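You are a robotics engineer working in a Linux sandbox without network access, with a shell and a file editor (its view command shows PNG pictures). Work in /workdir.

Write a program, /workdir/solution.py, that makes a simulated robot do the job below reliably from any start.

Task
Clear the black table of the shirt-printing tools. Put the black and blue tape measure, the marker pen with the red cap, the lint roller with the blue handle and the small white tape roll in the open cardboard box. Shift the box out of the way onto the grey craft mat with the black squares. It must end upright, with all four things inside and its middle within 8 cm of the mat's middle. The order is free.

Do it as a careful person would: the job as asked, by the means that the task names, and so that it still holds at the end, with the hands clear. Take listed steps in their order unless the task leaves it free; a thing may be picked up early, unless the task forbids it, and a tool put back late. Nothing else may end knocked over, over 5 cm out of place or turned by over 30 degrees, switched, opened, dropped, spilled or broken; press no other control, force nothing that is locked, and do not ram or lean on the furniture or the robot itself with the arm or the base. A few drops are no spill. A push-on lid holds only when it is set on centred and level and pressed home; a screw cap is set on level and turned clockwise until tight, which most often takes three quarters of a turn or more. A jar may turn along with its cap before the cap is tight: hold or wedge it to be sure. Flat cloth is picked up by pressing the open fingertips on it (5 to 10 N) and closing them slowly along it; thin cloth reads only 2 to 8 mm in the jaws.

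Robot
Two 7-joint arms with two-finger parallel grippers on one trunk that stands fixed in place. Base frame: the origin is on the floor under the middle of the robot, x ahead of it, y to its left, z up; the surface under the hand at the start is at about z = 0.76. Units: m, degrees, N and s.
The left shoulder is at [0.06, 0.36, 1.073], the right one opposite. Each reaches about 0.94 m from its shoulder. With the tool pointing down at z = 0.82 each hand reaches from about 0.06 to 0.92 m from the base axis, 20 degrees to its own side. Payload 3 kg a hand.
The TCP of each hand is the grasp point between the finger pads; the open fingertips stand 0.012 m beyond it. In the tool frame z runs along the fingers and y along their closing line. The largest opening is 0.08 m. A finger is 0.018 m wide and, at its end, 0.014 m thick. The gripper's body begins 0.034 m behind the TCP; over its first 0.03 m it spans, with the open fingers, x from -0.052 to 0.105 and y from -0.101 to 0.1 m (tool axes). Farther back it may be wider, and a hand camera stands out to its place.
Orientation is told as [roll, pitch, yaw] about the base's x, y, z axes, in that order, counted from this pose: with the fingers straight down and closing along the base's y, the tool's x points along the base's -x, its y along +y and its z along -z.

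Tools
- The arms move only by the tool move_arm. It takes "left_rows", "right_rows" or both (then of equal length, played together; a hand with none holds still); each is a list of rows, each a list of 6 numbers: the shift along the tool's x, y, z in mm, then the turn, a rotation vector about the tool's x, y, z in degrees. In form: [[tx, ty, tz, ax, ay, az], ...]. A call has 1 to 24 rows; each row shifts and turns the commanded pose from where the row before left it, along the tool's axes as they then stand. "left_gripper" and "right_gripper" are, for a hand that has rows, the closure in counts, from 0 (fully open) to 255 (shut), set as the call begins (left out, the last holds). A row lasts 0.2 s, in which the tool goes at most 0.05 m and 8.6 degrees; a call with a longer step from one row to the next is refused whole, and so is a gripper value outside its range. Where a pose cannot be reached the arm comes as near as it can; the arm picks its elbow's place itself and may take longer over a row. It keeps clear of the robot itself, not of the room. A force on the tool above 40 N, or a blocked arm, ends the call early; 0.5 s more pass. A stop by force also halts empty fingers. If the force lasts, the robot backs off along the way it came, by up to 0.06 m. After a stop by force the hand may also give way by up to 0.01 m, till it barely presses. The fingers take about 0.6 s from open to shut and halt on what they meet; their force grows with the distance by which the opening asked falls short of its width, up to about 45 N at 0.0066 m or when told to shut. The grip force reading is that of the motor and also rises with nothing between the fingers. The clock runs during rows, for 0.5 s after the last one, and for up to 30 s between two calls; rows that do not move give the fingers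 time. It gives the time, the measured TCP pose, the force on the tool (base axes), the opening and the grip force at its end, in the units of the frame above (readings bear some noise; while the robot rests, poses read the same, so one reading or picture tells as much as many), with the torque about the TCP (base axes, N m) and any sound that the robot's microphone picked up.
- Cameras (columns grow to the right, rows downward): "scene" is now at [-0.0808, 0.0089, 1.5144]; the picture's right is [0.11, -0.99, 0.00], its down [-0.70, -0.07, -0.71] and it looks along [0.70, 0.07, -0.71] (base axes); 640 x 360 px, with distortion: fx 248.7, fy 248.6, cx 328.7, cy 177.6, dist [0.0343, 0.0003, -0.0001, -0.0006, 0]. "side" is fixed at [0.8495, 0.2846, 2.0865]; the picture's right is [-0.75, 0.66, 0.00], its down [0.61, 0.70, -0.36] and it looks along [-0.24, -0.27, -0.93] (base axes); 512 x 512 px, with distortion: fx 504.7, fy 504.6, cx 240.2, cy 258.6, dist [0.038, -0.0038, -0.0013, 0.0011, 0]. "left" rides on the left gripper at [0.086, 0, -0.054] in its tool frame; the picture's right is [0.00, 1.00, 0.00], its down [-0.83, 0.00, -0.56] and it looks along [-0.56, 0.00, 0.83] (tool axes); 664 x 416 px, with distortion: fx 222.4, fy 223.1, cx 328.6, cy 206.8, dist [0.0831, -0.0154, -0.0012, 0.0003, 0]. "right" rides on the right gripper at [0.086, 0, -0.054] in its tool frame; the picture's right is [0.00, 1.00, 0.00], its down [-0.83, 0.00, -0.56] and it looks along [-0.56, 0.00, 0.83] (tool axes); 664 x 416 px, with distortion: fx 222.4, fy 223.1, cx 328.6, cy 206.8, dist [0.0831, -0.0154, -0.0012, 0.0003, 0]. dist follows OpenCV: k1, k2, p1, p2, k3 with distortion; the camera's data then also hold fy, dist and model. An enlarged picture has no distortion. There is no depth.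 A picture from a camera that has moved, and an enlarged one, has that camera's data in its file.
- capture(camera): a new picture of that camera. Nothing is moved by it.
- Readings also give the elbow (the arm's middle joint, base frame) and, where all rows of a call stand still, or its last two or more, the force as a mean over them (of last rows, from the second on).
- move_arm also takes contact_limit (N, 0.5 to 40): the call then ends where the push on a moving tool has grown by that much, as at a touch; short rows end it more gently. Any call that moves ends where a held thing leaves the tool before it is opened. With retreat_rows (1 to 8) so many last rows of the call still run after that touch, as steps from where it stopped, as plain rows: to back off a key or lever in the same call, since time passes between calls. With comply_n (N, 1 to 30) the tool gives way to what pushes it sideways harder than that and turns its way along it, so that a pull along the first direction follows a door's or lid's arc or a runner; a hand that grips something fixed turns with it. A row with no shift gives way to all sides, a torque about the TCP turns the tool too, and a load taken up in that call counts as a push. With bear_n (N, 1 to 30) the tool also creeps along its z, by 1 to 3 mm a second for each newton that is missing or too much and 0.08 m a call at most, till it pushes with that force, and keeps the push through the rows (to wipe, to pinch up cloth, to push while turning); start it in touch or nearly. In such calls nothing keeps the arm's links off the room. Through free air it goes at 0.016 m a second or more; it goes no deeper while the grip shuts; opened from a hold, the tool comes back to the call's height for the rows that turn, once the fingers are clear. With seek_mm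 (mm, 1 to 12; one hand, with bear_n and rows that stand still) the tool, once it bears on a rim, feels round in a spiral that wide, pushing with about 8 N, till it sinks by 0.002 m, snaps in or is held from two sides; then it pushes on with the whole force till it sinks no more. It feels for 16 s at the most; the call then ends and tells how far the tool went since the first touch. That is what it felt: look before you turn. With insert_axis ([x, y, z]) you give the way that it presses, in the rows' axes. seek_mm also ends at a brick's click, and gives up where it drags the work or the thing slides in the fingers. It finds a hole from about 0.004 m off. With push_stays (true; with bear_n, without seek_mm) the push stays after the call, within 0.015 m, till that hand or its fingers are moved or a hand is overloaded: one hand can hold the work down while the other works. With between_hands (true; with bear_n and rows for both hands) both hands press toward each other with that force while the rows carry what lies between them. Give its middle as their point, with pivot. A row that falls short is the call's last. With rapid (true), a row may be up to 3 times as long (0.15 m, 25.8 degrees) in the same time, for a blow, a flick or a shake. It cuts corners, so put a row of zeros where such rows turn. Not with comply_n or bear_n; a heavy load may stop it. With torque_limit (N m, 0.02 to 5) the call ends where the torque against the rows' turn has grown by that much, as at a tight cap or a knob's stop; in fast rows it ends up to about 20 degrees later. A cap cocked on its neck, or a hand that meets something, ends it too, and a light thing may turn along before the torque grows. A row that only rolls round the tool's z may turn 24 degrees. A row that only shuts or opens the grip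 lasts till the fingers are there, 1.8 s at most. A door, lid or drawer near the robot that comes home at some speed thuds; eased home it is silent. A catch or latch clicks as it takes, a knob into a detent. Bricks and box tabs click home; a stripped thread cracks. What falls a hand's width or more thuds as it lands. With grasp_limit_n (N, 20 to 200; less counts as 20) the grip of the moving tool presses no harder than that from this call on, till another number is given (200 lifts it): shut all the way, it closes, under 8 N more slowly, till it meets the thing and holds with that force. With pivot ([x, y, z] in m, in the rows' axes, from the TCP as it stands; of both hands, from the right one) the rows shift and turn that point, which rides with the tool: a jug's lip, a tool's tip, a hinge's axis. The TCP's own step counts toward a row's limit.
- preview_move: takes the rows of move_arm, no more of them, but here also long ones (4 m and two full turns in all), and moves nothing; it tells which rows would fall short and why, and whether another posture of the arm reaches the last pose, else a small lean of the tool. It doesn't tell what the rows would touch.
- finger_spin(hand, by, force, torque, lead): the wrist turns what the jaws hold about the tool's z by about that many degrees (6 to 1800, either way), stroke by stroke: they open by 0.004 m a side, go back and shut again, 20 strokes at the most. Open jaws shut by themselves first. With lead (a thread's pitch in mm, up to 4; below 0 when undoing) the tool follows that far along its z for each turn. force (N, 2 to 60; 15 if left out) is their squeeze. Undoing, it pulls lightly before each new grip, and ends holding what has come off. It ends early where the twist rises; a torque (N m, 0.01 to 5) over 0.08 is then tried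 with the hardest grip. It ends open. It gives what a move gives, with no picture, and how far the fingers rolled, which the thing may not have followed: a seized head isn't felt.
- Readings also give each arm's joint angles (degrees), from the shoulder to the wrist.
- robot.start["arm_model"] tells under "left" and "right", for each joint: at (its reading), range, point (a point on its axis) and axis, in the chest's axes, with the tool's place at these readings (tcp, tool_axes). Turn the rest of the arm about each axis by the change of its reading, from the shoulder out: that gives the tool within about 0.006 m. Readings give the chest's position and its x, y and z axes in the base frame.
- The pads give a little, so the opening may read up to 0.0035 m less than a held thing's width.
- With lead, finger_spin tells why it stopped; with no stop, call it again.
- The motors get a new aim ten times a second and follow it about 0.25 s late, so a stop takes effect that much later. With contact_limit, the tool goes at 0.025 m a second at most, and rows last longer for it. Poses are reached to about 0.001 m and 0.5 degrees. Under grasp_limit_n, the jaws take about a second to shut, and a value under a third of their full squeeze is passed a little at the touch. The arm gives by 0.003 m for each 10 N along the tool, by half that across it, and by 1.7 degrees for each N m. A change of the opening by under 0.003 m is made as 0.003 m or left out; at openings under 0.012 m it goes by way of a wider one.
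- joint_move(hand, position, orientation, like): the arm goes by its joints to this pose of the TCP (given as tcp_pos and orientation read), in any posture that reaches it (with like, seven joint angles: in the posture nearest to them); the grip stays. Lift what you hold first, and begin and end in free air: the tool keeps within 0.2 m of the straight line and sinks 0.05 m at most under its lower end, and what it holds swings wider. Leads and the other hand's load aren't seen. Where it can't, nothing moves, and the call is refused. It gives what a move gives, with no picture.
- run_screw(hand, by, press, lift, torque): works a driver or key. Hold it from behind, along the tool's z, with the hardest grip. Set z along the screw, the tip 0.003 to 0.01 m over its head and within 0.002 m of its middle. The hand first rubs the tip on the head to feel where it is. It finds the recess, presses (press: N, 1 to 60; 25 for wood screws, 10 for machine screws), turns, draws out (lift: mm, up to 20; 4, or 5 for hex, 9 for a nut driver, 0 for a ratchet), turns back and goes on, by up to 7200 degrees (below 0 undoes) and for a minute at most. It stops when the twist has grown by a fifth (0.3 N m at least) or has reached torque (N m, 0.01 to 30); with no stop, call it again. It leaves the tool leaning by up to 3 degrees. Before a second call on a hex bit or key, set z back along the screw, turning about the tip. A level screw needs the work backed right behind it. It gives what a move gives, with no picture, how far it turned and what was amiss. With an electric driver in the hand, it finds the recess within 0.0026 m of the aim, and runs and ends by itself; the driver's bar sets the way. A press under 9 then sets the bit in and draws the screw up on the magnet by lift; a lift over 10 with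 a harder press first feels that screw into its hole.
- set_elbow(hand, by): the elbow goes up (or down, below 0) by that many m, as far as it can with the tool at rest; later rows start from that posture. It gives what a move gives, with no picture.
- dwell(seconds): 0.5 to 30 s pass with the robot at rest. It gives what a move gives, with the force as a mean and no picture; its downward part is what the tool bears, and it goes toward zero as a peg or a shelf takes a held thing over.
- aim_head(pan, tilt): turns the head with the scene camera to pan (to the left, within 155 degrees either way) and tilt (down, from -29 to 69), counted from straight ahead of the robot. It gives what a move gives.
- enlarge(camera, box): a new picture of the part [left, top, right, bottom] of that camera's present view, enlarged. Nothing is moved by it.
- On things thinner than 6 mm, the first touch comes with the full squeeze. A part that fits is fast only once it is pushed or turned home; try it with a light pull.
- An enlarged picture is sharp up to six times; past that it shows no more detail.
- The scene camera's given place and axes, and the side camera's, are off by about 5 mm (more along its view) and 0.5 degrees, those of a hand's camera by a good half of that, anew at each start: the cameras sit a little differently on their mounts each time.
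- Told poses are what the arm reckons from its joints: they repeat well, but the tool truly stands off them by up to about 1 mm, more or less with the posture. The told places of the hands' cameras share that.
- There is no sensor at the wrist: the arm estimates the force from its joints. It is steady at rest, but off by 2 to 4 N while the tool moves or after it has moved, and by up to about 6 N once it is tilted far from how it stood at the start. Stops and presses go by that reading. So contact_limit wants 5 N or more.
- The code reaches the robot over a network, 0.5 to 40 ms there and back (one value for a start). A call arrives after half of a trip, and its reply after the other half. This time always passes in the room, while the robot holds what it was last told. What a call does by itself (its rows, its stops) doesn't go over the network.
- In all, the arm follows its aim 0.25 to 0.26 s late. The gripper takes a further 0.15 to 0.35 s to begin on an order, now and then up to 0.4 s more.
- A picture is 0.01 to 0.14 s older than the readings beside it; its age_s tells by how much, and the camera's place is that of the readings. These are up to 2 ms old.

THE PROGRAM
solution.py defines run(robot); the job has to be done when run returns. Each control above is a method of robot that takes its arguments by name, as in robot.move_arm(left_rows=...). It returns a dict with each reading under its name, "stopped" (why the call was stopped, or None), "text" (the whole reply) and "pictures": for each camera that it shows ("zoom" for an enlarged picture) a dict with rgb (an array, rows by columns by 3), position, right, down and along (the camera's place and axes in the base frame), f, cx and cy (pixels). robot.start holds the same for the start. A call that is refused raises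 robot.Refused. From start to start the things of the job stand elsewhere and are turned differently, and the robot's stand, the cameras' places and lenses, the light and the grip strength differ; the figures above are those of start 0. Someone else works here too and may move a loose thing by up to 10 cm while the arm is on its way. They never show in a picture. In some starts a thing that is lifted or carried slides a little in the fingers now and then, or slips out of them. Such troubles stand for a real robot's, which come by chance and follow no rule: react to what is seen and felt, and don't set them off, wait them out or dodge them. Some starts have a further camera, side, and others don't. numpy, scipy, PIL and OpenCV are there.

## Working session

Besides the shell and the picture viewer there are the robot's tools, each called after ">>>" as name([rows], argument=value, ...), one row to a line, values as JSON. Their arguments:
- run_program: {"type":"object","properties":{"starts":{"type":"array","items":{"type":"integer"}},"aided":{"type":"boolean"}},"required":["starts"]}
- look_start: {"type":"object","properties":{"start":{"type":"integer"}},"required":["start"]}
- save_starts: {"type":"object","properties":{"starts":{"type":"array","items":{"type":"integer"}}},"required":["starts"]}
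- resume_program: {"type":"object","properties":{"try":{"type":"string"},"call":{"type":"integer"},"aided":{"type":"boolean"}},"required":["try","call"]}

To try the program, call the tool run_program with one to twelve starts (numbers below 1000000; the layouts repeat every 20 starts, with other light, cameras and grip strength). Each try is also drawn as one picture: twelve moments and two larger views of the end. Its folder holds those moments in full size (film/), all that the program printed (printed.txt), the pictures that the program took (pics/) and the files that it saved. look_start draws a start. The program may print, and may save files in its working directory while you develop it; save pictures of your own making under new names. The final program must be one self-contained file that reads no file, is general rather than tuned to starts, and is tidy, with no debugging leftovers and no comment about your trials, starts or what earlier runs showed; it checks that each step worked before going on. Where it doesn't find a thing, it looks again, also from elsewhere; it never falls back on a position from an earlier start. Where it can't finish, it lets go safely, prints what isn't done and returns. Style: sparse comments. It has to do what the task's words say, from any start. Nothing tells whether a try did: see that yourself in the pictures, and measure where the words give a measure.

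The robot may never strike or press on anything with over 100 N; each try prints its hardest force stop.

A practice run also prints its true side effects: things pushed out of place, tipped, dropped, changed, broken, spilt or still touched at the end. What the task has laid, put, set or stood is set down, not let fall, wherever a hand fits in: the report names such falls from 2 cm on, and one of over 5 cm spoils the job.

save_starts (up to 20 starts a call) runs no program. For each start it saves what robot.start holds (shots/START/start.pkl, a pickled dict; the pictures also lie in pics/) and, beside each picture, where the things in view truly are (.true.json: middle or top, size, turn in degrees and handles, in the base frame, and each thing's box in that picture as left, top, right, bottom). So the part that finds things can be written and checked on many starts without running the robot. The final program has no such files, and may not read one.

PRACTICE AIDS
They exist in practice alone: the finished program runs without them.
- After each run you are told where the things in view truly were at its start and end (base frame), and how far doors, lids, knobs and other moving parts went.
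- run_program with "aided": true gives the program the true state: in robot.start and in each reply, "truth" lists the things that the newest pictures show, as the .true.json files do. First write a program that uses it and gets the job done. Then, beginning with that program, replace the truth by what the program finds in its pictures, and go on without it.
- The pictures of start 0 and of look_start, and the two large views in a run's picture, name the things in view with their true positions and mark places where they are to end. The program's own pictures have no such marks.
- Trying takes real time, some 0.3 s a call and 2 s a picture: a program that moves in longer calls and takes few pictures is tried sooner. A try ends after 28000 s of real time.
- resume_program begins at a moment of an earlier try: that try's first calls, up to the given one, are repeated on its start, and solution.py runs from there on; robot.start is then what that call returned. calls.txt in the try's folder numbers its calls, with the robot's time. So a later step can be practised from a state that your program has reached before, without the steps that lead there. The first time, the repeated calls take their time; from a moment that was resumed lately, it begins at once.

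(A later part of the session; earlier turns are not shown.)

View /tmp/m0.png

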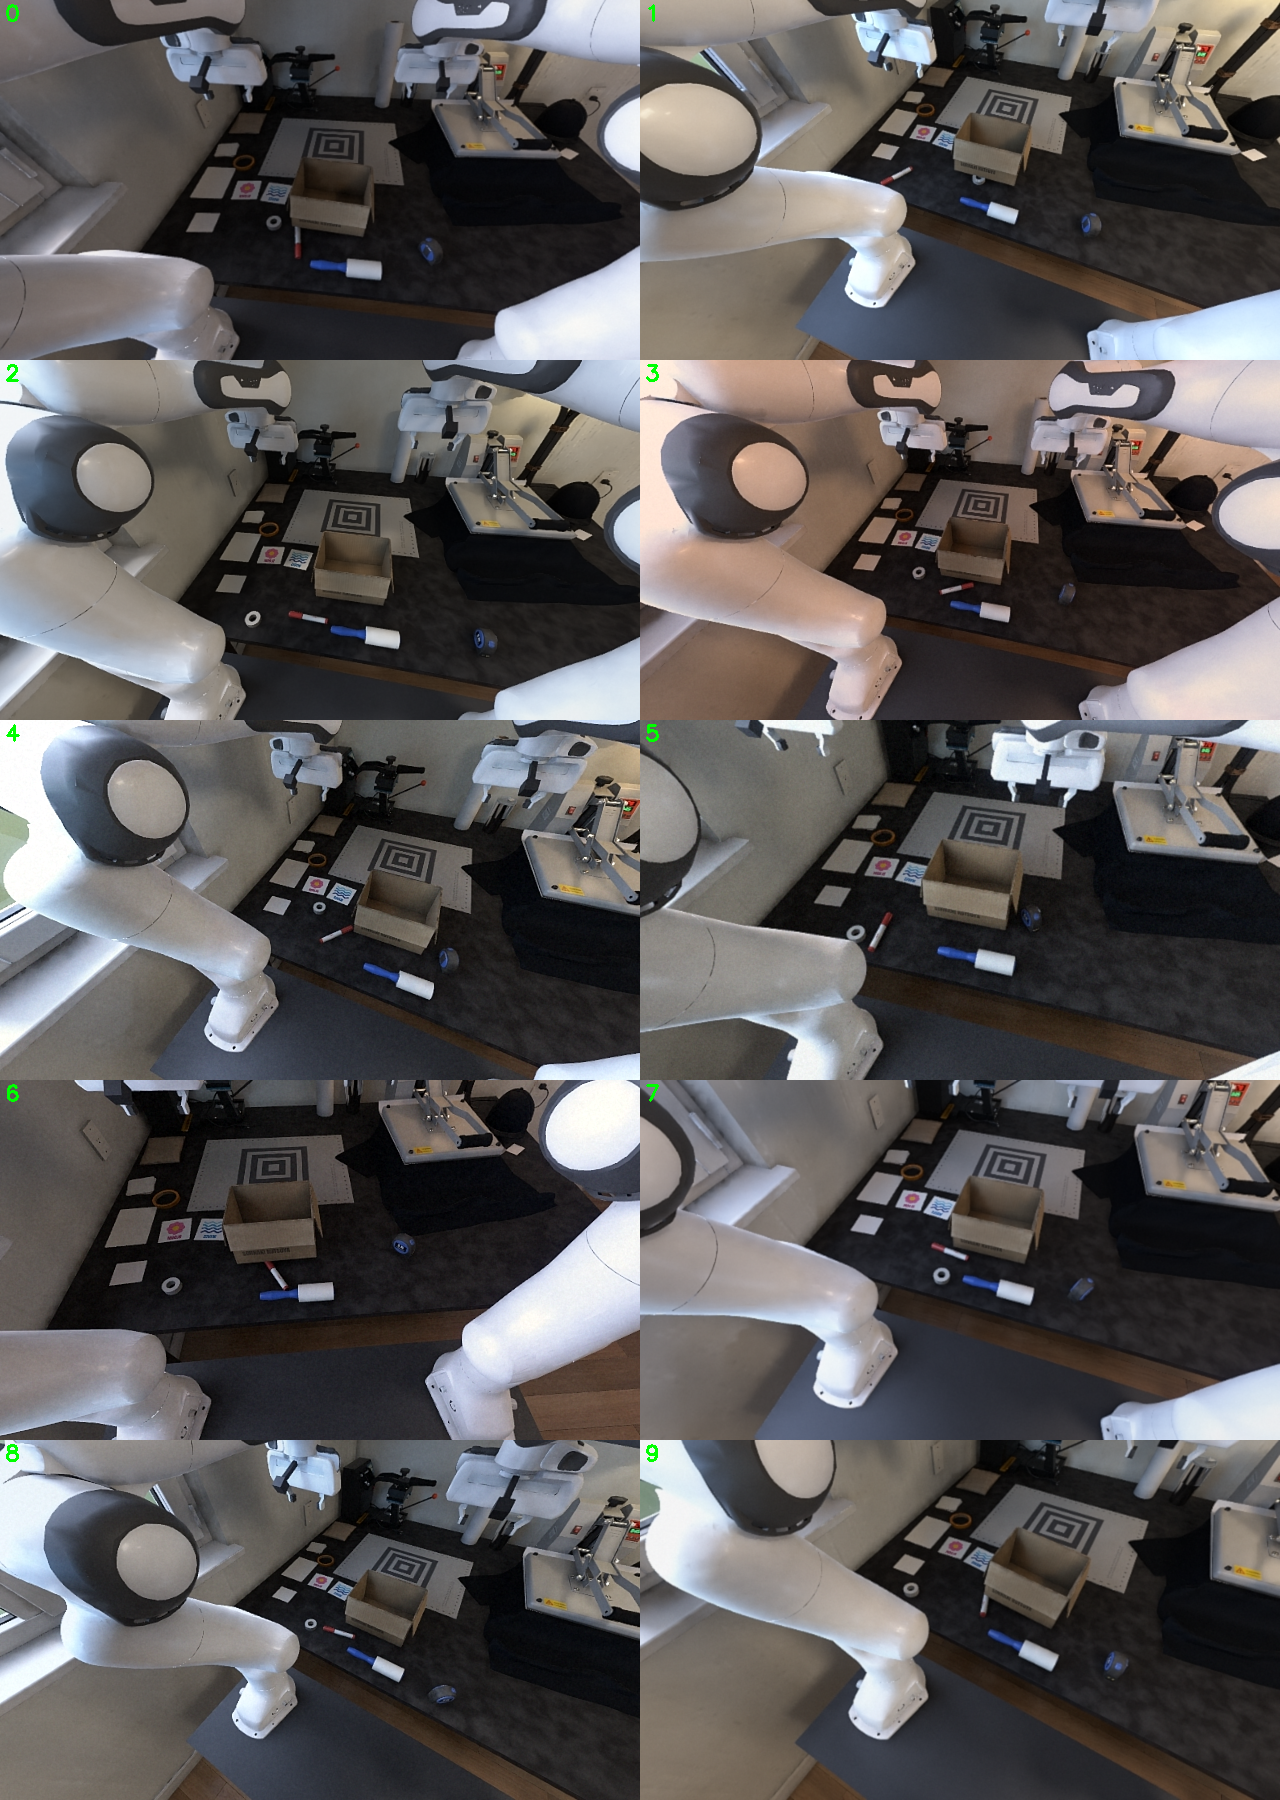

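View /tmp/m1.png

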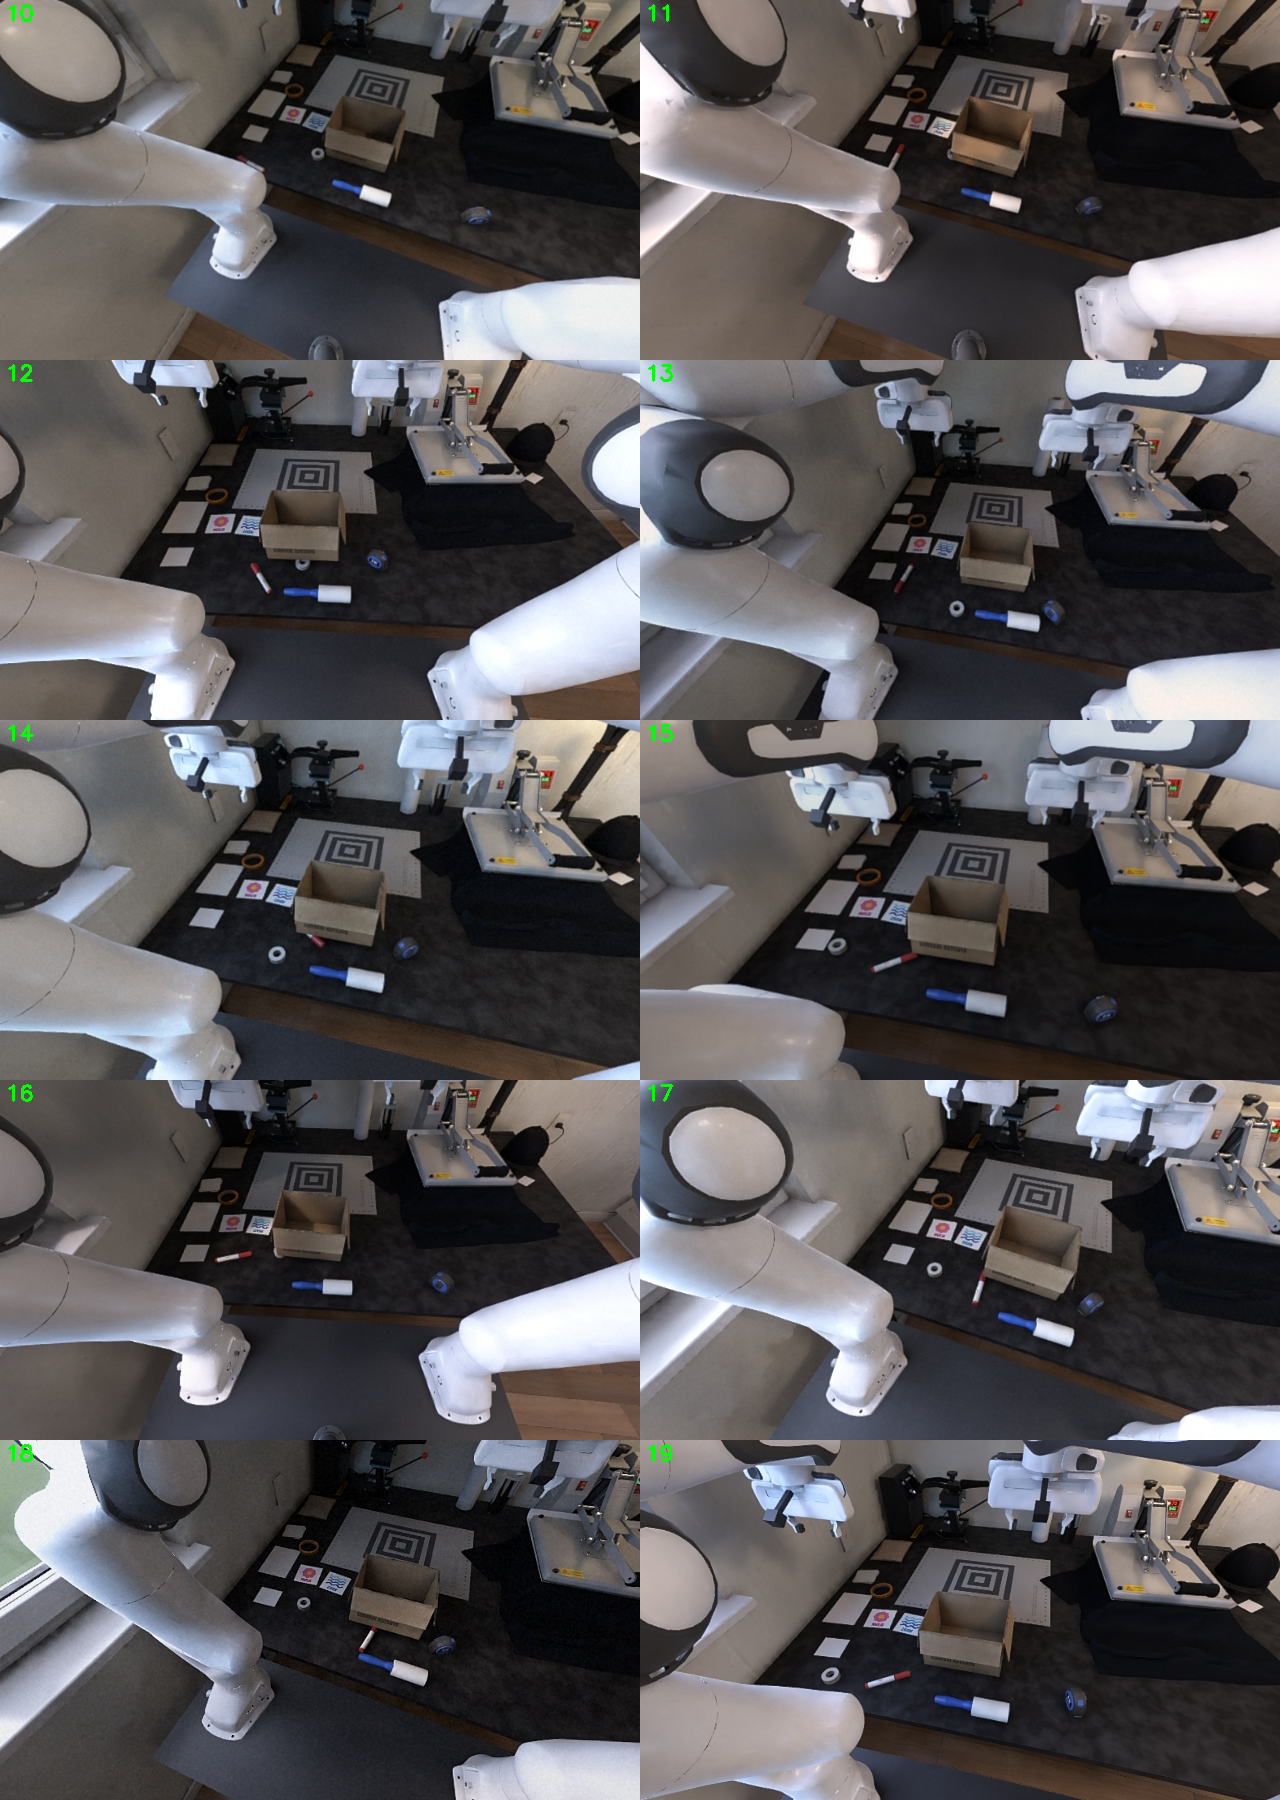

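```bash
cd /workdir; cat > /tmp/tab.py <<'E'
import json,glob,pickle,numpy as np
for s in range(20):
    T={}
    for f in glob.glob(f'shots/{s}/pics/*.true.json'):
        for t in json.load(open(f))['things']:
            if 'size' in t or t['name'] not in T: T[t['name']]=t
    st=pickle.load(open(f'shots/{s}/start.pkl','rb'))
    print(s,len(st['pictures']),st['left_tcp_pos'],st['right_tcp_pos'],st['head pan, tilt'],st['pictures']['scene']['f'],st['pictures']['left']['f'], st['left_orientation'],st['right_orientation'])
    for n in sorted(T):
        t=T[n]
        if 'size' in t: print('    ',n[:8].ljust(8),t['centre'],t['yaw'],t['tilt'],t['foot_top_z'])
        else: print('    ',{k:v for k,v in t.items() if k!='box'})
E
python3 /tmp/tab.py
```

```text
0 4 [0.4574, 0.3115, 1.2312] [0.611, -0.1966, 1.1829] [6.1, 45.1] 248.7 222.4 [0.0, 0.0, 0.0] [0.0, 0.1, -0.1]
     craft ma [0.89, 0.09, 0.761] -90.0 0 [0.76, 0.762]
     lint rol [0.268, 0.0, 0.786] -90.0 6 [0.77, 0.801]
     marker p [0.358, 0.167, 0.768] -167.0 36 [0.755, 0.782]
     open car [0.49, 0.06, 0.849] -92.0 3 [0.758, 0.939]
     tape mea [0.348, -0.264, 0.793] 29.0 1 [0.76, 0.827]
     white ta [0.415, 0.264, 0.769] 135.0 0 [0.76, 0.778]
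1 4 [0.4315, 0.412, 1.1817] [0.5358, -0.026, 1.27] [20.5, 52.5] 227.4 222.4 [0.0, 0.0, 0.0] [0.0, 0.1, 0.0]
     craft ma [0.94, 0.19, 0.761] -90.0 0 [0.76, 0.762]
     lint rol [0.318, 0.1, 0.786] -90.0 6 [0.77, 0.801]
     marker p [0.342, 0.496, 0.769] 148.0 0 [0.76, 0.778]
     open car [0.546, 0.159, 0.85] -88.0 6 [0.758, 0.942]
     tape mea [0.375, -0.245, 0.793] 14.0 1 [0.76, 0.827]
     white ta [0.445, 0.178, 0.769] 31.0 0 [0.76, 0.778]
2 4 [0.5896, 0.3135, 1.1944] [0.5836, -0.1635, 1.2724] [9.1, 43.0] 231.9 222.4 [-0.1, 0.1, 0.0] [0.0, 0.0, 0.0]
     craft ma [0.89, 0.04, 0.761] -90.0 0 [0.76, 0.762]
     {'name': 'flower transfer', 'centre': [0.57, 0.37, 0.76], 'corners': [[0.625, 0.325, 0.76], [0.615, 0.425, 0.76], [0.515, 0.414, 0.76], [0.526, 0.315, 0.76]], 'top_z': 0.76, 'own_corners': [[0.515, 0.414, 0.76], [0.526, 0.315, 0.76], [0.625, 0.325, 0.76], [0.615, 0.425, 0.76]], 'lies_open': 1.0}
     lint rol [0.267, -0.05, 0.786] -90.0 6 [0.77, 0.801]
     marker p [0.305, 0.142, 0.769] 87.0 0 [0.76, 0.778]
     open car [0.487, 0.008, 0.84] -90.0 0 [0.76, 0.92]
     tape mea [0.308, -0.414, 0.793] 176.0 1 [0.76, 0.827]
     {'name': 'wave transfer', 'centre': [0.565, 0.245, 0.76], 'corners': [[0.619, 0.29, 0.76], [0.52, 0.299, 0.76], [0.511, 0.199, 0.76], [0.61, 0.191, 0.76]], 'top_z': 0.76, 'own_corners': [[0.52, 0.299, 0.76], [0.511, 0.199, 0.76], [0.61, 0.191, 0.76], [0.619, 0.29, 0.76]], 'lies_open': 1.0}
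     white ta [0.268, 0.325, 0.769] 62.0 0 [0.76, 0.778]
3 4 [0.5615, 0.3207, 1.1893] [0.6163, -0.1394, 1.1888] [10.8, 46.4] 214.3 222.4 [0.1, 0.1, 0.0] [0.0, 0.1, -0.1]
     craft ma [0.89, 0.14, 0.761] -90.0 0 [0.76, 0.762]
     lint rol [0.268, 0.05, 0.786] -90.0 6 [0.77, 0.801]
     marker p [0.341, 0.153, 0.769] -63.0 0 [0.76, 0.778]
     open car [0.487, 0.108, 0.84] -90.0 0 [0.76, 0.92]
     tape mea [0.389, -0.259, 0.793] -19.0 1 [0.76, 0.827]
     {'name': 'wave transfer', 'centre': [0.565, 0.345, 0.76], 'corners': [[0.619, 0.39, 0.76], [0.52, 0.399, 0.76], [0.511, 0.299, 0.76], [0.611, 0.291, 0.76]], 'top_z': 0.76, 'own_corners': [[0.52, 0.399, 0.76], [0.511, 0.299, 0.76], [0.611, 0.291, 0.76], [0.619, 0.39, 0.76]], 'lies_open': 1.0}
     white ta [0.382, 0.324, 0.769] 66.0 0 [0.76, 0.778]
4 4 [0.5215, 0.3533, 1.1962] [0.6361, -0.166, 1.2156] [22.5, 47.9] 232.4 222.4 [0.0, 0.0, 0.0] [0.0, 0.0, 0.0]
     craft ma [0.89, 0.04, 0.761] -90.0 0 [0.76, 0.762]
     {'name': 'flower transfer', 'centre': [0.57, 0.37, 0.76], 'corners': [[0.625, 0.325, 0.76], [0.615, 0.425, 0.76], [0.515, 0.414, 0.76], [0.526, 0.315, 0.76]], 'top_z': 0.76, 'own_corners': [[0.515, 0.414, 0.76], [0.526, 0.315, 0.76], [0.625, 0.325, 0.76], [0.615, 0.425, 0.76]], 'lies_open': 1.0}
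     lint rol [0.267, -0.05, 0.786] -90.0 6 [0.77, 0.801]
     marker p [0.356, 0.187, 0.769] -40.0 0 [0.76, 0.778]
     open car [0.487, 0.008, 0.84] -90.0 0 [0.76, 0.92]
     tape mea [0.392, -0.193, 0.793] 16.0 1 [0.76, 0.827]
     white ta [0.446, 0.298, 0.769] -152.0 0 [0.76, 0.778]
5 4 [0.45, 0.4996, 1.2486] [0.4849, 0.011, 1.1828] [14.1, 48.6] 295.0 222.4 [0.0, 0.0, 0.0] [0.0, 0.0, -0.1]
     craft ma [0.94, 0.19, 0.761] -90.0 0 [0.76, 0.762]
     lint rol [0.318, 0.1, 0.786] -90.0 6 [0.77, 0.801]
     marker p [0.349, 0.398, 0.769] 1.0 0 [0.76, 0.778]
     open car [0.537, 0.158, 0.84] -90.0 0 [0.76, 0.92]
     {'name': 'sticky roll', 'centre': [0.318, 0.046, 0.786], 'moves': 'turns', 'axis': [0.0, -1.0, 0.0], 'pivot': [0.318, 0.046, 0.786], 'now': 0.0, 'shut_open': [0.0, 360.0]}
     tape mea [0.491, -0.034, 0.793] -145.0 1 [0.76, 0.827]
     white ta [0.322, 0.464, 0.769] -112.0 0 [0.76, 0.778]
6 4 [0.4849, 0.2693, 1.2387] [0.5921, -0.1533, 1.2339] [-4.5, 54.2] 284.1 222.4 [0.0, 0.1, -0.1] [0.0, 0.0, 0.0]
     craft ma [0.94, 0.14, 0.761] -90.0 0 [0.76, 0.762]
     lint rol [0.318, 0.05, 0.786] -90.0 6 [0.77, 0.801]
     marker p [0.402, 0.115, 0.769] 30.0 2 [0.759, 0.779]
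     open car [0.544, 0.112, 0.849] -89.0 6 [0.758, 0.94]
     tape mea [0.467, -0.299, 0.793] -134.0 1 [0.76, 0.827]
     white ta [0.384, 0.423, 0.769] -29.0 0 [0.76, 0.778]
7 4 [0.4666, 0.2667, 1.2543] [0.571, -0.0649, 1.215] [16.8, 54.2] 267.0 222.4 [0.0, 0.0, 0.0] [0.0, 0.0, 0.0]
     craft ma [0.94, 0.14, 0.761] -90.0 0 [0.76, 0.762]
     lint rol [0.318, 0.05, 0.786] -90.0 6 [0.77, 0.801]
     marker p [0.416, 0.236, 0.769] 83.0 0 [0.76, 0.778]
     open car [0.537, 0.108, 0.84] -90.0 0 [0.76, 0.92]
     tape mea [0.381, -0.191, 0.793] -35.0 1 [0.76, 0.827]
     white ta [0.315, 0.229, 0.769] -4.0 0 [0.76, 0.778]
8 4 [0.4211, 0.4249, 1.2426] [0.4851, -0.0143, 1.2606] [30.9, 50.1] 218.9 222.4 [0.0, 0.0, -0.1] [0.0, 0.0, -0.1]
     craft ma [0.94, 0.19, 0.761] -90.0 0 [0.76, 0.762]
     lint rol [0.318, 0.1, 0.786] -90.0 6 [0.77, 0.801]
     marker p [0.381, 0.28, 0.769] 100.0 0 [0.76, 0.778]
     open car [0.537, 0.158, 0.84] -90.0 0 [0.76, 0.92]
     tape mea [0.32, -0.139, 0.793] -53.0 1 [0.76, 0.827]
     white ta [0.353, 0.402, 0.769] 97.0 0 [0.76, 0.778]
9 4 [0.4839, 0.4358, 1.2487] [0.5741, 0.0044, 1.236] [30.0, 54.9] 272.3 222.4 [0.0, 0.0, 0.0] [0.0, 0.0, 0.0]
     craft ma [0.94, 0.19, 0.761] -90.0 0 [0.76, 0.762]
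     lint rol [0.318, 0.1, 0.786] -90.0 6 [0.77, 0.801]
     marker p [0.439, 0.281, 0.77] 19.0 32 [0.757, 0.783]
     open car [0.535, 0.16, 0.849] -91.0 4 [0.758, 0.939]
     tape mea [0.395, -0.151, 0.793] -177.0 1 [0.76, 0.827]
     white ta [0.345, 0.53, 0.769] -119.0 0 [0.76, 0.778]
10 4 [0.458, 0.4113, 1.2522] [0.4783, -0.0782, 1.2562] [20.6, 56.7] 223.1 222.4 [0.0, 0.0, 0.0] [0.0, 0.0, 0.1]
     craft ma [0.94, 0.14, 0.761] -90.0 0 [0.76, 0.762]
     lint rol [0.318, 0.05, 0.786] -90.0 6 [0.77, 0.801]
     marker p [0.292, 0.492, 0.769] 81.0 0 [0.76, 0.778]
     open car [0.537, 0.108, 0.84] -90.0 0 [0.76, 0.92]
     tape mea [0.361, -0.338, 0.793] -72.0 1 [0.76, 0.827]
     white ta [0.432, 0.265, 0.769] 35.0 0 [0.76, 0.778]
11 4 [0.5119, 0.4493, 1.1799] [0.6058, -0.147, 1.2201] [16.5, 58.5] 223.3 222.4 [0.0, 0.1, -0.1] [0.0, 0.0, 0.0]
     craft ma [0.89, 0.14, 0.761] -90.0 0 [0.76, 0.762]
     {'name': 'flower transfer', 'centre': [0.57, 0.47, 0.76], 'corners': [[0.625, 0.425, 0.76], [0.615, 0.525, 0.76], [0.515, 0.514, 0.76], [0.526, 0.415, 0.76]], 'top_z': 0.76, 'own_corners': [[0.515, 0.514, 0.76], [0.526, 0.415, 0.76], [0.625, 0.425, 0.76], [0.615, 0.525, 0.76]], 'lies_open': 1.0}
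     lint rol [0.268, 0.05, 0.786] -90.0 6 [0.77, 0.801]
     marker p [0.344, 0.459, 0.769] 3.0 0 [0.76, 0.778]
     open car [0.485, 0.104, 0.849] -90.0 4 [0.758, 0.94]
     tape mea [0.333, -0.283, 0.793] 121.0 1 [0.76, 0.827]
     {'name': 'wave transfer', 'centre': [0.565, 0.345, 0.76], 'corners': [[0.619, 0.39, 0.76], [0.52, 0.399, 0.76], [0.511, 0.299, 0.76], [0.611, 0.291, 0.76]], 'top_z': 0.76, 'own_corners': [[0.52, 0.399, 0.76], [0.511, 0.299, 0.76], [0.611, 0.291, 0.76], [0.619, 0.39, 0.76]], 'lies_open': 1.0}
     white ta [0.43, 0.243, 0.769] 122.0 0 [0.76, 0.778]
12 4 [0.5271, 0.3804, 1.2467] [0.5635, -0.1254, 1.224] [2.6, 51.0] 245.5 222.4 [0.0, 0.0, 0.0] [0.0, 0.0, -0.1]
     craft ma [0.89, 0.14, 0.761] -90.0 0 [0.76, 0.762]
     lint rol [0.268, 0.05, 0.786] -90.0 6 [0.77, 0.801]
     marker p [0.323, 0.246, 0.769] 39.0 0 [0.76, 0.778]
     open car [0.495, 0.111, 0.85] -90.0 6 [0.758, 0.941]
     tape mea [0.403, -0.149, 0.793] -125.0 1 [0.76, 0.827]
     white ta [0.39, 0.113, 0.769] -25.0 0 [0.76, 0.778]
13 4 [0.5503, 0.2741, 1.2532] [0.5219, -0.167, 1.2309] [10.1, 44.9] 219.9 222.4 [0.0, 0.0, 0.0] [0.0, 0.0, 0.0]
     craft ma [0.89, 0.04, 0.761] -90.0 0 [0.76, 0.762]
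     lint rol [0.267, -0.05, 0.786] -90.0 6 [0.77, 0.801]
     marker p [0.375, 0.367, 0.769] 174.0 0 [0.76, 0.778]
     open car [0.487, 0.008, 0.84] -90.0 0 [0.76, 0.92]
     tape mea [0.318, -0.208, 0.793] 44.0 1 [0.76, 0.827]
     white ta [0.28, 0.127, 0.769] 125.0 0 [0.76, 0.778]
14 4 [0.5286, 0.4153, 1.1888] [0.5393, -0.0946, 1.2563] [12.3, 45.9] 273.4 222.4 [0.0, 0.0, 0.0] [0.0, 0.0, 0.1]
     craft ma [0.94, 0.14, 0.761] -90.0 0 [0.76, 0.762]
     {'name': 'flower transfer', 'centre': [0.62, 0.47, 0.76], 'corners': [[0.675, 0.426, 0.76], [0.664, 0.525, 0.76], [0.565, 0.514, 0.76], [0.576, 0.415, 0.76]], 'top_z': 0.76, 'own_corners': [[0.565, 0.514, 0.76], [0.576, 0.415, 0.76], [0.675, 0.426, 0.76], [0.664, 0.525, 0.76]], 'lies_open': 1.0}
     lint rol [0.318, 0.05, 0.786] -90.0 6 [0.77, 0.801]
     marker p [0.453, 0.198, 0.769] -124.0 24 [0.756, 0.781]
     open car [0.538, 0.109, 0.85] -90.0 4 [0.758, 0.941]
     tape mea [0.446, -0.116, 0.793] 126.0 1 [0.76, 0.827]
     {'name': 'wave transfer', 'centre': [0.615, 0.345, 0.76], 'corners': [[0.669, 0.39, 0.76], [0.57, 0.399, 0.76], [0.561, 0.3, 0.76], [0.66, 0.291, 0.76]], 'top_z': 0.76, 'own_corners': [[0.57, 0.399, 0.76], [0.561, 0.3, 0.76], [0.66, 0.291, 0.76], [0.669, 0.39, 0.76]], 'lies_open': 1.0}
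     white ta [0.351, 0.273, 0.769] 25.0 0 [0.76, 0.778]
15 4 [0.4578, 0.375, 1.1886] [0.5573, -0.0866, 1.1969] [10.6, 42.2] 299.5 222.4 [0.0, 0.0, 0.0] [0.0, -0.1, 0.0]
     craft ma [0.94, 0.19, 0.761] -90.0 0 [0.76, 0.762]
     lint rol [0.318, 0.1, 0.786] -90.0 6 [0.77, 0.801]
     marker p [0.405, 0.334, 0.769] -54.0 1 [0.76, 0.779]
     open car [0.54, 0.163, 0.849] -90.0 5 [0.759, 0.939]
     tape mea [0.353, -0.244, 0.793] -64.0 1 [0.76, 0.827]
     white ta [0.429, 0.53, 0.769] 9.0 0 [0.76, 0.778]
16 4 [0.5243, 0.305, 1.2032] [0.5267, -0.1501, 1.2675] [3.5, 56.2] 222.9 222.4 [0.0, 0.0, 0.0] [0.0, 0.0, 0.0]
     craft ma [0.89, 0.14, 0.761] -90.0 0 [0.76, 0.762]
     lint rol [0.268, 0.05, 0.786] -90.0 6 [0.77, 0.801]
     marker p [0.384, 0.406, 0.769] -72.0 0 [0.76, 0.778]
     open car [0.486, 0.103, 0.85] -90.0 5 [0.758, 0.941]
     tape mea [0.304, -0.371, 0.793] 43.0 1 [0.76, 0.827]
     {'name': 'wave transfer', 'centre': [0.565, 0.345, 0.76], 'corners': [[0.619, 0.39, 0.76], [0.52, 0.399, 0.76], [0.511, 0.299, 0.76], [0.611, 0.291, 0.76]], 'top_z': 0.76, 'own_corners': [[0.52, 0.399, 0.76], [0.511, 0.299, 0.76], [0.611, 0.291, 0.76], [0.619, 0.39, 0.76]], 'lies_open': 1.0}
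     white ta [0.422, 0.23, 0.769] -31.0 0 [0.76, 0.778]
17 4 [0.5107, 0.2308, 1.236] [0.474, -0.1041, 1.2167] [19.5, 51.7] 258.4 222.4 [0.0, 0.0, 0.0] [0.0, 0.0, 0.0]
     craft ma [0.89, 0.04, 0.761] -90.0 0 [0.76, 0.762]
     lint rol [0.267, -0.05, 0.786] -90.0 6 [0.77, 0.801]
     marker p [0.354, 0.141, 0.77] 2.0 29 [0.757, 0.783]
     open car [0.484, 0.011, 0.849] -91.0 4 [0.758, 0.939]
     tape mea [0.393, -0.202, 0.793] 141.0 1 [0.76, 0.827]
     white ta [0.369, 0.313, 0.769] 169.0 0 [0.76, 0.778]
18 4 [0.5648, 0.2625, 1.2877] [0.5271, -0.1542, 1.2381] [21.4, 54.6] 244.0 222.4 [0.0, -0.1, -0.1] [0.0, 0.0, 0.0]
     craft ma [0.89, 0.04, 0.761] -90.0 0 [0.76, 0.762]
     lint rol [0.267, -0.05, 0.786] -90.0 6 [0.77, 0.801]
     marker p [0.362, 0.042, 0.769] -12.0 2 [0.759, 0.779]
     open car [0.496, 0.009, 0.85] -89.0 6 [0.758, 0.942]
     tape mea [0.399, -0.191, 0.793] -63.0 1 [0.76, 0.827]
     white ta [0.411, 0.319, 0.769] -130.0 0 [0.76, 0.778]
19 4 [0.46, 0.4993, 1.2036] [0.485, 0.0005, 1.2521] [11.8, 43.8] 279.9 222.4 [0.0, 0.0, 0.0] [0.0, 0.0, 0.0]
     craft ma [0.94, 0.19, 0.761] -90.0 0 [0.76, 0.762]
     lint rol [0.318, 0.1, 0.786] -90.0 6 [0.77, 0.801]
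     marker p [0.36, 0.372, 0.769] -58.0 0 [0.76, 0.778]
     open car [0.537, 0.158, 0.84] -90.0 0 [0.76, 0.92]
     tape mea [0.389, -0.185, 0.793] -167.0 1 [0.76, 0.827]
     white ta [0.338, 0.553, 0.769] 158.0 0 [0.76, 0.778]
```

```bash
mkdir -p /workdir/dev; cd /workdir; cat > dev/base.py <<'E'
import numpy as np, cv2, pickle, json, time
from scipy.spatial.transform import Rotation as Rot
R0=np.diag([-1.,1.,-1.])
def rpy(r,p,y): return Rot.from_euler('xyz',[r,p,y],degrees=True).as_matrix()@R0
def pose(rd,h): return np.array(rd[h+'_tcp_pos']), rpy(*rd[h+'_orientation'])
def rows_to(p0,Ra,p1,Rb,step=0.04,ang=7.0,n=None):
    rv=Rot.from_matrix(Ra.T@Rb).as_rotvec()
    if n is None: n=int(max(1,np.ceil(np.linalg.norm(p1-p0)/step),np.ceil(np.degrees(np.linalg.norm(rv))/ang)))
    out=[];R=Ra
    for i in range(n):
        out.append(list(map(float,np.r_[R.T@(p1-p0)/n*1000,np.degrees(rv/n)])))
        R=R@Rot.from_rotvec(rv/n).as_matrix()
    return out
class B:
    def __init__(s,robot): s.r=robot; s.rd=robot.start
    def go(s,h,p,R=None,grip=None,step=0.04,**k):
        p0,Ra=pose(s.rd,h)
        rows=rows_to(p0,Ra,np.array(p,float),Ra if R is None else R,step)
        for i in range(0,len(rows),24):
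            a={h+'_rows':rows[i:i+24]}
            if grip is not None: a[h+'_gripper']=grip
            s.rd=s.r.move_arm(**a,**k)
            if s.rd['stopped']: print('STOP',s.rd['stopped']); break
        return s.rd
E
cat dev/base.py > solution.py; cat >> solution.py <<'E'
def run(robot):
    b=B(robot)
    print(json.dumps(robot.start['truth']))
    T={t['name']:t for t in robot.start['truth']} if isinstance(robot.start['truth'],list) else {t['name']:t for t in robot.start['truth']['things']}
    c=np.array(T['open cardboard box']['centre'])
    r=b.go('right',[0.45,-0.4,1.2]); print(r['text']); print(r.keys(), r['pictures'].keys())
    r=b.go('left',[c[0]+0.1,c[1],1.15],rpy(0,34,0)); print(r['text'])
    r=robot.capture(camera='left'); print(r['text']); print(r.keys())
    r=robot.enlarge(camera='left',box=[170,60,500,270]); print(r['text']); print({k:(v if k!='rgb' else v.shape) for k,v in r['pictures']['zoom'].items()})
    r=b.go('left',[c[0]-0.16,c[1],1.0],rpy(0,0,0))
    r=robot.capture(camera='left')
    r=b.go('left',[c[0]-0.16,c[1],1.0],rpy(0,34,0))
    r=robot.capture(camera='left')
    r=b.go('left',[c[0]-0.1,c[1]+0.28,1.0],rpy(0,0,-90))
    r=robot.capture(camera='left')
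    r=b.go('left',[0.3,0.5,1.2],rpy(0,0,0))
    r=robot.aim_head(pan=8,tilt=52); print(r['text'])
    r=robot.enlarge(camera='scene',box=[240,90,420,230]); print({k:(v if k!='rgb' else v.shape) for k,v in r['pictures']['zoom'].items()})
    r=robot.enlarge(camera='scene',box=[140,70,520,290]); print({k:(v if k!='rgb' else v.shape) for k,v in r['pictures']['zoom'].items()})
    r=robot.capture(camera='side')
    print(robot.preview_move(left_rows=[[-700,-300,300,0,0,0]])['text'])
    print(robot.preview_move(left_rows=[[-700,-300,300,0,0,0]]).keys())
E
```

```text
(no output)
```

>>> run_program(starts=[2], aided=true)

```text
start 2: the program ran to its end; ended at 16 s after 17 calls; force stops 0; side effects: none; picture: runs/002_start2/film.png
truly, at the start (base frame, m): tape measure middle [0.308, -0.414, 0.793], turned 176.0 degrees; open cardboard box middle [0.487, 0.008, 0.84], turned -90.0 degrees; marker pen middle [0.305, 0.142, 0.769], turned 87.0 degrees; lint roller middle [0.267, -0.05, 0.786], turned -90.0 degrees; white tape roll middle [0.268, 0.325, 0.769], turned 62.0 degrees; craft mat middle [0.89, 0.04, 0.761], turned -90.0 degrees; flower transfer middle [0.57, 0.37, 0.76], its own corners [[0.515, 0.414, 0.76], [0.526, 0.315, 0.76], [0.625, 0.325, 0.76], [0.615, 0.425, 0.76]], 100% lying open; wave transfer middle [0.565, 0.245, 0.76], its own corners [[0.52, 0.299, 0.76], [0.511, 0.199, 0.76], [0.61, 0.191, 0.76], [0.619, 0.29, 0.76]], 100% lying open
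truly, at the end (base frame, m): tape measure middle [0.308, -0.414, 0.793], turned 176.0 degrees; open cardboard box middle [0.487, 0.008, 0.84], turned -90.0 degrees; marker pen middle [0.305, 0.142, 0.769], turned 87.0 degrees; lint roller middle [0.267, -0.05, 0.786], turned -90.0 degrees; white tape roll middle [0.268, 0.325, 0.769], turned 62.0 degrees; craft mat middle [0.89, 0.04, 0.761], turned -90.0 degrees
truly, parts that move: sticky roll turns from 0 (shut) to 360 (open) degrees: 0 at the start, 0 to 0 on the way, 0 at the end
.19, 0.18]
left_grip_width: 0.08
left_grip_force: 0.0
left_joint angles: [21.7, 47.1, 14.7, 36.1, 9.4, 126.0, 38.2]
left_elbow: [0.3179, 0.2351, 1.2301]
right_tcp_pos: [0.4494, -0.3993, 1.1997]
right_orientation: [0.0, -0.1, 0.0]
right_wrist_force: [0.0, -0.3, -2.1]
right_moment: [0.06, 0.01, -0.12]
right_grip_width: 0.08
right_grip_force: 0.0
right_joint angles: [5.0, -30.7, -8.5, 129.7, -4.4, 80.8, -1.6]
right_elbow: [-0.0299, -0.3799, 1.3858]
left joints allow a turn about the tool's z of: [260.0, -80.0]
chest position: [-0.0006, 0.0002, 1.073]
chest axes: [[1.0, 0.0, 0.0004], [0.0, 1.0, -0.0003], [-0.0004, 0.0003, 1.0]]
head pan, tilt: [9.1, 43.0]
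taken
dict_keys(['stopped', 'text', 'taken', 'truth', 'pictures'])
2.03 times; it has an f, cx and cy of its own
{'position': array([0.5452, 0.0083, 1.2444]), 'right': array([-0.0015,  1.    ,  0.0013]), 'down': array([1.    , 0.0014, 0.008 ]), 'along': array([ 0.008 ,  0.0014, -1.    ]), 'f': 451.8, 'cx': 320.3, 'cy': 287.6, 'age_s': 0.091, 'rgb': (415, 664, 3)}
clock: 15.9
left_tcp_pos: [0.2994, 0.4996, 1.1998]
left_orientation: [0.1, -0.3, -0.2]
left_wrist_force: [-0.5, 1.9, -0.1]
left_moment: [-0.14, 0.06, -0.07]
left_grip_width: 0.08
left_grip_force: 0.0
left_joint angles: [-16.9, -52.7, -8.6, 143.2, -6.8, 88.9, -22.1]
left_elbow: [-0.137, 0.3131, 1.3289]
right_tcp_pos: [0.45, -0.3999, 1.1992]
right_orientation: [0.0, 0.0, 0.0]
right_wrist_force: [1.3, 0.1, 0.0]
right_moment: [0.07, 0.22, 0.0]
right_grip_width: 0.08
right_grip_force: 0.1
right_joint angles: [5.0, -30.7, -8.5, 129.7, -4.4, 80.8, -1.7]
right_elbow: [-0.0299, -0.3799, 1.3858]
chest position: [-0.0001, -0.0001, 1.073]
chest axes: [[1.0, 0.0, 0.0], [0.0, 1.0, 0.0], [0.0, 0.0, 1.0]]
head pan, tilt: [8.1, 51.9]
{'position': array([-0.0874,  0.0109,  1.5048]), 'right': array([ 0.1406, -0.9901,  0.    ]), 'down': array([-0.7794, -0.1107, -0.6166]), 'along': array([ 0.6105,  0.0867, -0.7873]), 'f': 595.7, 'cx': 316.4, 'cy': 223.9, 'age_s': 0.092, 'rgb': (358, 640, 3)}
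{'position': array([-0.0874,  0.0109,  1.5048]), 'right': array([ 0.1406, -0.9901,  0.    ]), 'down': array([-0.7794, -0.1107, -0.6166]), 'along': array([ 0.6105,  0.0867, -0.7873]), 'f': 380.6, 'cx': 317.5, 'cy': 175.3, 'age_s': 0.102, 'rgb': (358, 640, 3)}
left hand would fall short: row 1 (row 1: the arm is stretched; short by 0.17 m and 0.0 degrees; no clear posture reaches the last pose from here)
dict_keys(['stopped', 'text', 'left hand would fall short', 'truth', 'pictures'])
```

```bash
cd /workdir/runs/002_start2; ls . pics film; cat calls.txt; head -c 5000 printed.txt
```

```text
.:
calls.txt
film
film.png
pics
printed.txt
solution.py

film:
00_0s.png
01_0s.png
02_7s.png
03_7s.png
04_7s.png
05_7s.png
06_15s.png
07_15s.png
08_15s.png
09_15s.png
10_16s.png
11_16s.png

pics:
000_left.json
000_left.png
000_right.json
000_right.png
000_scene.json
000_scene.png
000_side.json
000_side.png
003_left.json
003_left.png
004_zoom.json
004_zoom.png
007_left.json
007_left.png
009_left.json
009_left.png
011_left.json
011_left.png
015_zoom.json
015_zoom.png
016_zoom.json
016_zoom.png
017_side.json
017_side.png
1 2.1 s move_arm
2 4.3 s move_arm
3 4.3 s capture
4 4.4 s enlarge
5 6.8 s move_arm
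6 6.8 s capture
7 8.3 s move_arm
8 8.3 s capture
9 11.7 s move_arm
10 11.7 s capture
11 14.8 s move_arm
12 15.9 s aim_head
13 15.9 s enlarge
14 15.9 s enlarge
15 15.9 s capture
16 15.9 s preview_move
17 15.9 s preview_move
[{"name": "tape measure", "centre": [0.308, -0.414, 0.793], "size": [0.072, 0.032, 0.067], "yaw": 176.0, "tilt": 1, "foot_top_z": [0.76, 0.827]}, {"name": "open cardboard box", "centre": [0.487, 0.008, 0.84], "size": [0.288, 0.227, 0.16], "yaw": -90.0, "tilt": 0, "foot_top_z": [0.76, 0.92]}, {"name": "marker pen", "centre": [0.305, 0.142, 0.769], "size": [0.135, 0.02, 0.018], "yaw": 87.0, "tilt": 0, "foot_top_z": [0.76, 0.778]}, {"name": "lint roller", "centre": [0.267, -0.05, 0.786], "size": [0.216, 0.029, 0.029], "yaw": -90.0, "tilt": 6, "foot_top_z": [0.77, 0.801], "handles": [[0.268, 0.006, 0.786]]}, {"name": "white tape roll", "centre": [0.268, 0.325, 0.769], "size": [0.05, 0.049, 0.018], "yaw": 62.0, "tilt": 0, "foot_top_z": [0.76, 0.778]}, {"name": "craft mat", "centre": [0.89, 0.04, 0.761], "size": [0.622, 0.464, 0.002], "yaw": -90.0, "tilt": 0, "foot_top_z": [0.76, 0.762]}, {"name": "flower transfer", "centre": [0.57, 0.37, 0.76], "corners": [[0.625, 0.325, 0.76], [0.615, 0.425, 0.76], [0.515, 0.414, 0.76], [0.526, 0.315, 0.76]], "top_z": 0.76, "own_corners": [[0.515, 0.414, 0.76], [0.526, 0.315, 0.76], [0.625, 0.325, 0.76], [0.615, 0.425, 0.76]], "lies_open": 1.0}, {"name": "wave transfer", "centre": [0.565, 0.245, 0.76], "corners": [[0.619, 0.29, 0.76], [0.52, 0.299, 0.76], [0.511, 0.199, 0.76], [0.61, 0.191, 0.76]], "top_z": 0.76, "own_corners": [[0.52, 0.299, 0.76], [0.511, 0.199, 0.76], [0.61, 0.191, 0.76], [0.619, 0.29, 0.76]], "lies_open": 1.0}]
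clock: 2.1
left_tcp_pos: [0.5898, 0.3136, 1.1943]
left_orientation: [-0.1, 0.1, 0.0]
left_wrist_force: [-1.0, 1.2, 1.1]
left_moment: [-0.13, -0.17, -0.09]
left_grip_width: 0.08
left_grip_force: 0.1
left_joint angles: [2.5, -5.6, 2.3, 106.9, 0.3, 78.8, 4.8]
left_elbow: [0.111, 0.354, 1.3959]
right_tcp_pos: [0.4497, -0.4, 1.1989]
right_orientation: [0.2, -0.1, 0.0]
right_wrist_force: [0.0, -0.1, -0.3]
right_moment: [0.13, 0.21, 0.3]
right_grip_width: 0.08
right_grip_force: 0.0
right_joint angles: [5.0, -30.8, -8.6, 129.8, -4.3, 80.7, -1.8]
right_elbow: [-0.0299, -0.3799, 1.3858]
right joints allow a turn about the tool's z of: [190.0, -270.0]
chest position: [0.0001, -0.0, 1.073]
chest axes: [[1.0, 0.0, -0.0002], [0.0, 1.0, -0.0001], [0.0002, 0.0001, 1.0]]
head pan, tilt: [9.1, 43.0]
dict_keys(['stopped', 'text', 'clock', 'left_tcp_pos', 'left_orientation', 'left_wrist_force', 'left_moment', 'left_grip_width', 'left_grip_force', 'left_joint angles', 'left_elbow', 'right_tcp_pos', 'right_orientation', 'right_wrist_force', 'right_moment', 'right_grip_width', 'right_grip_force', 'right_joint angles', 'right_elbow', "right joints allow a turn about the tool's z of", 'chest position', 'chest axes', 'head pan, tilt', 'truth', 'pictures']) dict_keys([])
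clock: 4.3
left_tcp_pos: [0.5868, 0.008, 1.1509]
left_orientation: [0.2, 33.8, 0.2]
left_wrist_force: [-2.0, 1.7, 2.0]
left_moment: [-0.08, -0.19, 0.18]
left_grip_width: 0.08
left_grip_force: 0.0
left_joint angles: [21.7, 47.1, 14.7, 36.1, 9.4, 126.0, 38.2]
left_elbow: [0.3179, 0.2351, 1.2301]
right_tcp_pos: [0.4494, -0.3993, 1.1997]
right_orientation: [0.0, -0.1, 0.0]
right_wrist_force: [0.0, -0.3, -2.1]
right_moment: [0.06, 0.01, -0.12]
right_grip_width: 0.08
right_grip_force: 0.0
right_joint angles: [5.0, -30.7, -8.5, 129.7, -4.4, 80.8, -1.6]
right_elbow: [-0.0299, -0.3799, 1.3858]
left joints allow a turn about the tool's z of: [260.0, -80.0]
chest position: [-0.0006, 0.0002, 1.073]
chest axes: [[1.0, 0.0, 0.0004], [0.0, 1.0, -0.0003], [-0.0004, 0.0003, 1.0]]
head pan, tilt: [9.1, 43.0]
taken
dict_keys(['stopped', 'text', 'taken', 'truth', 'pictures'])
2.03 times; it has an f, cx and cy of its own
{'position': array([0.5452, 0.0083, 1.2444]), 'right': array([-0.0015,  1.    ,  0.0013]), 'down': array([1.    , 0.0014, 0.008 ]), 'along': array([ 0.008 ,  0.0014, -1.    ]), 'f': 451.8, 'cx': 320.3, 'cy': 287.6, 'age_s': 0.091, 'rgb': (415, 664, 3)}
clock: 15.9
left_tcp_pos: [0.2994, 0.4996, 1.1998]
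left_orientation: [0.1, -0.3, -0.2]
left_wrist_force: [-0.5, 1.9, -0.1]
left_moment: [-0.14, 0.06, -0.07]
left_grip_width: 0.08
left_grip_force: 0.0
left_joint angles: [-16.9, -52.7, -8.6, 143.2, -6.8, 88.9, -22.1]
left_elbow: [-0.137, 0.3131, 1.3289]
right_tcp_pos: [0.45, -0.3999, 1.1992]
right_orientation: [0.0, 0.0, 0.0]
right_wrist_force: [1.3, 0.1, 0.0]
right_moment: [0.07, 0.22, 0.0]
right_grip_width: 0.08
right_grip_force: 0.1
right_joint angles: [5.0, -30.7, -8.5, 129.7, -4.4, 80.8, -1.7]
right_elbow: [-0.0299, -0.3799, 1.3858]
chest position: [-0.0001, -0.0001, 1.073]
chest axes: [[1.0, 0.0, 0.0], [0.0, 1.0, 0.0], [0.0, 0.0, 1.0]]
head pan, tilt: [8.1, 51.9]
{'position': array([-0.0874,  0.0109,  1.5048]), 'right': array([ 0.1406, -0.9901,  0.    ]), 'down': array([-0.7794, -0.1107, -0.6166]), 'along': array([ 0.6105,  0.0867, -0.7873]), 'f': 595.7, 'cx': 316.4, 'cy': 223.9, 'age_s': 0.092, 'rgb': (358, 640, 3)}
{'position': array([-0.0874,  0.0109,  1.5048]), 'right': array([ 0.1406, -0.9901,  0.    ]), '
```

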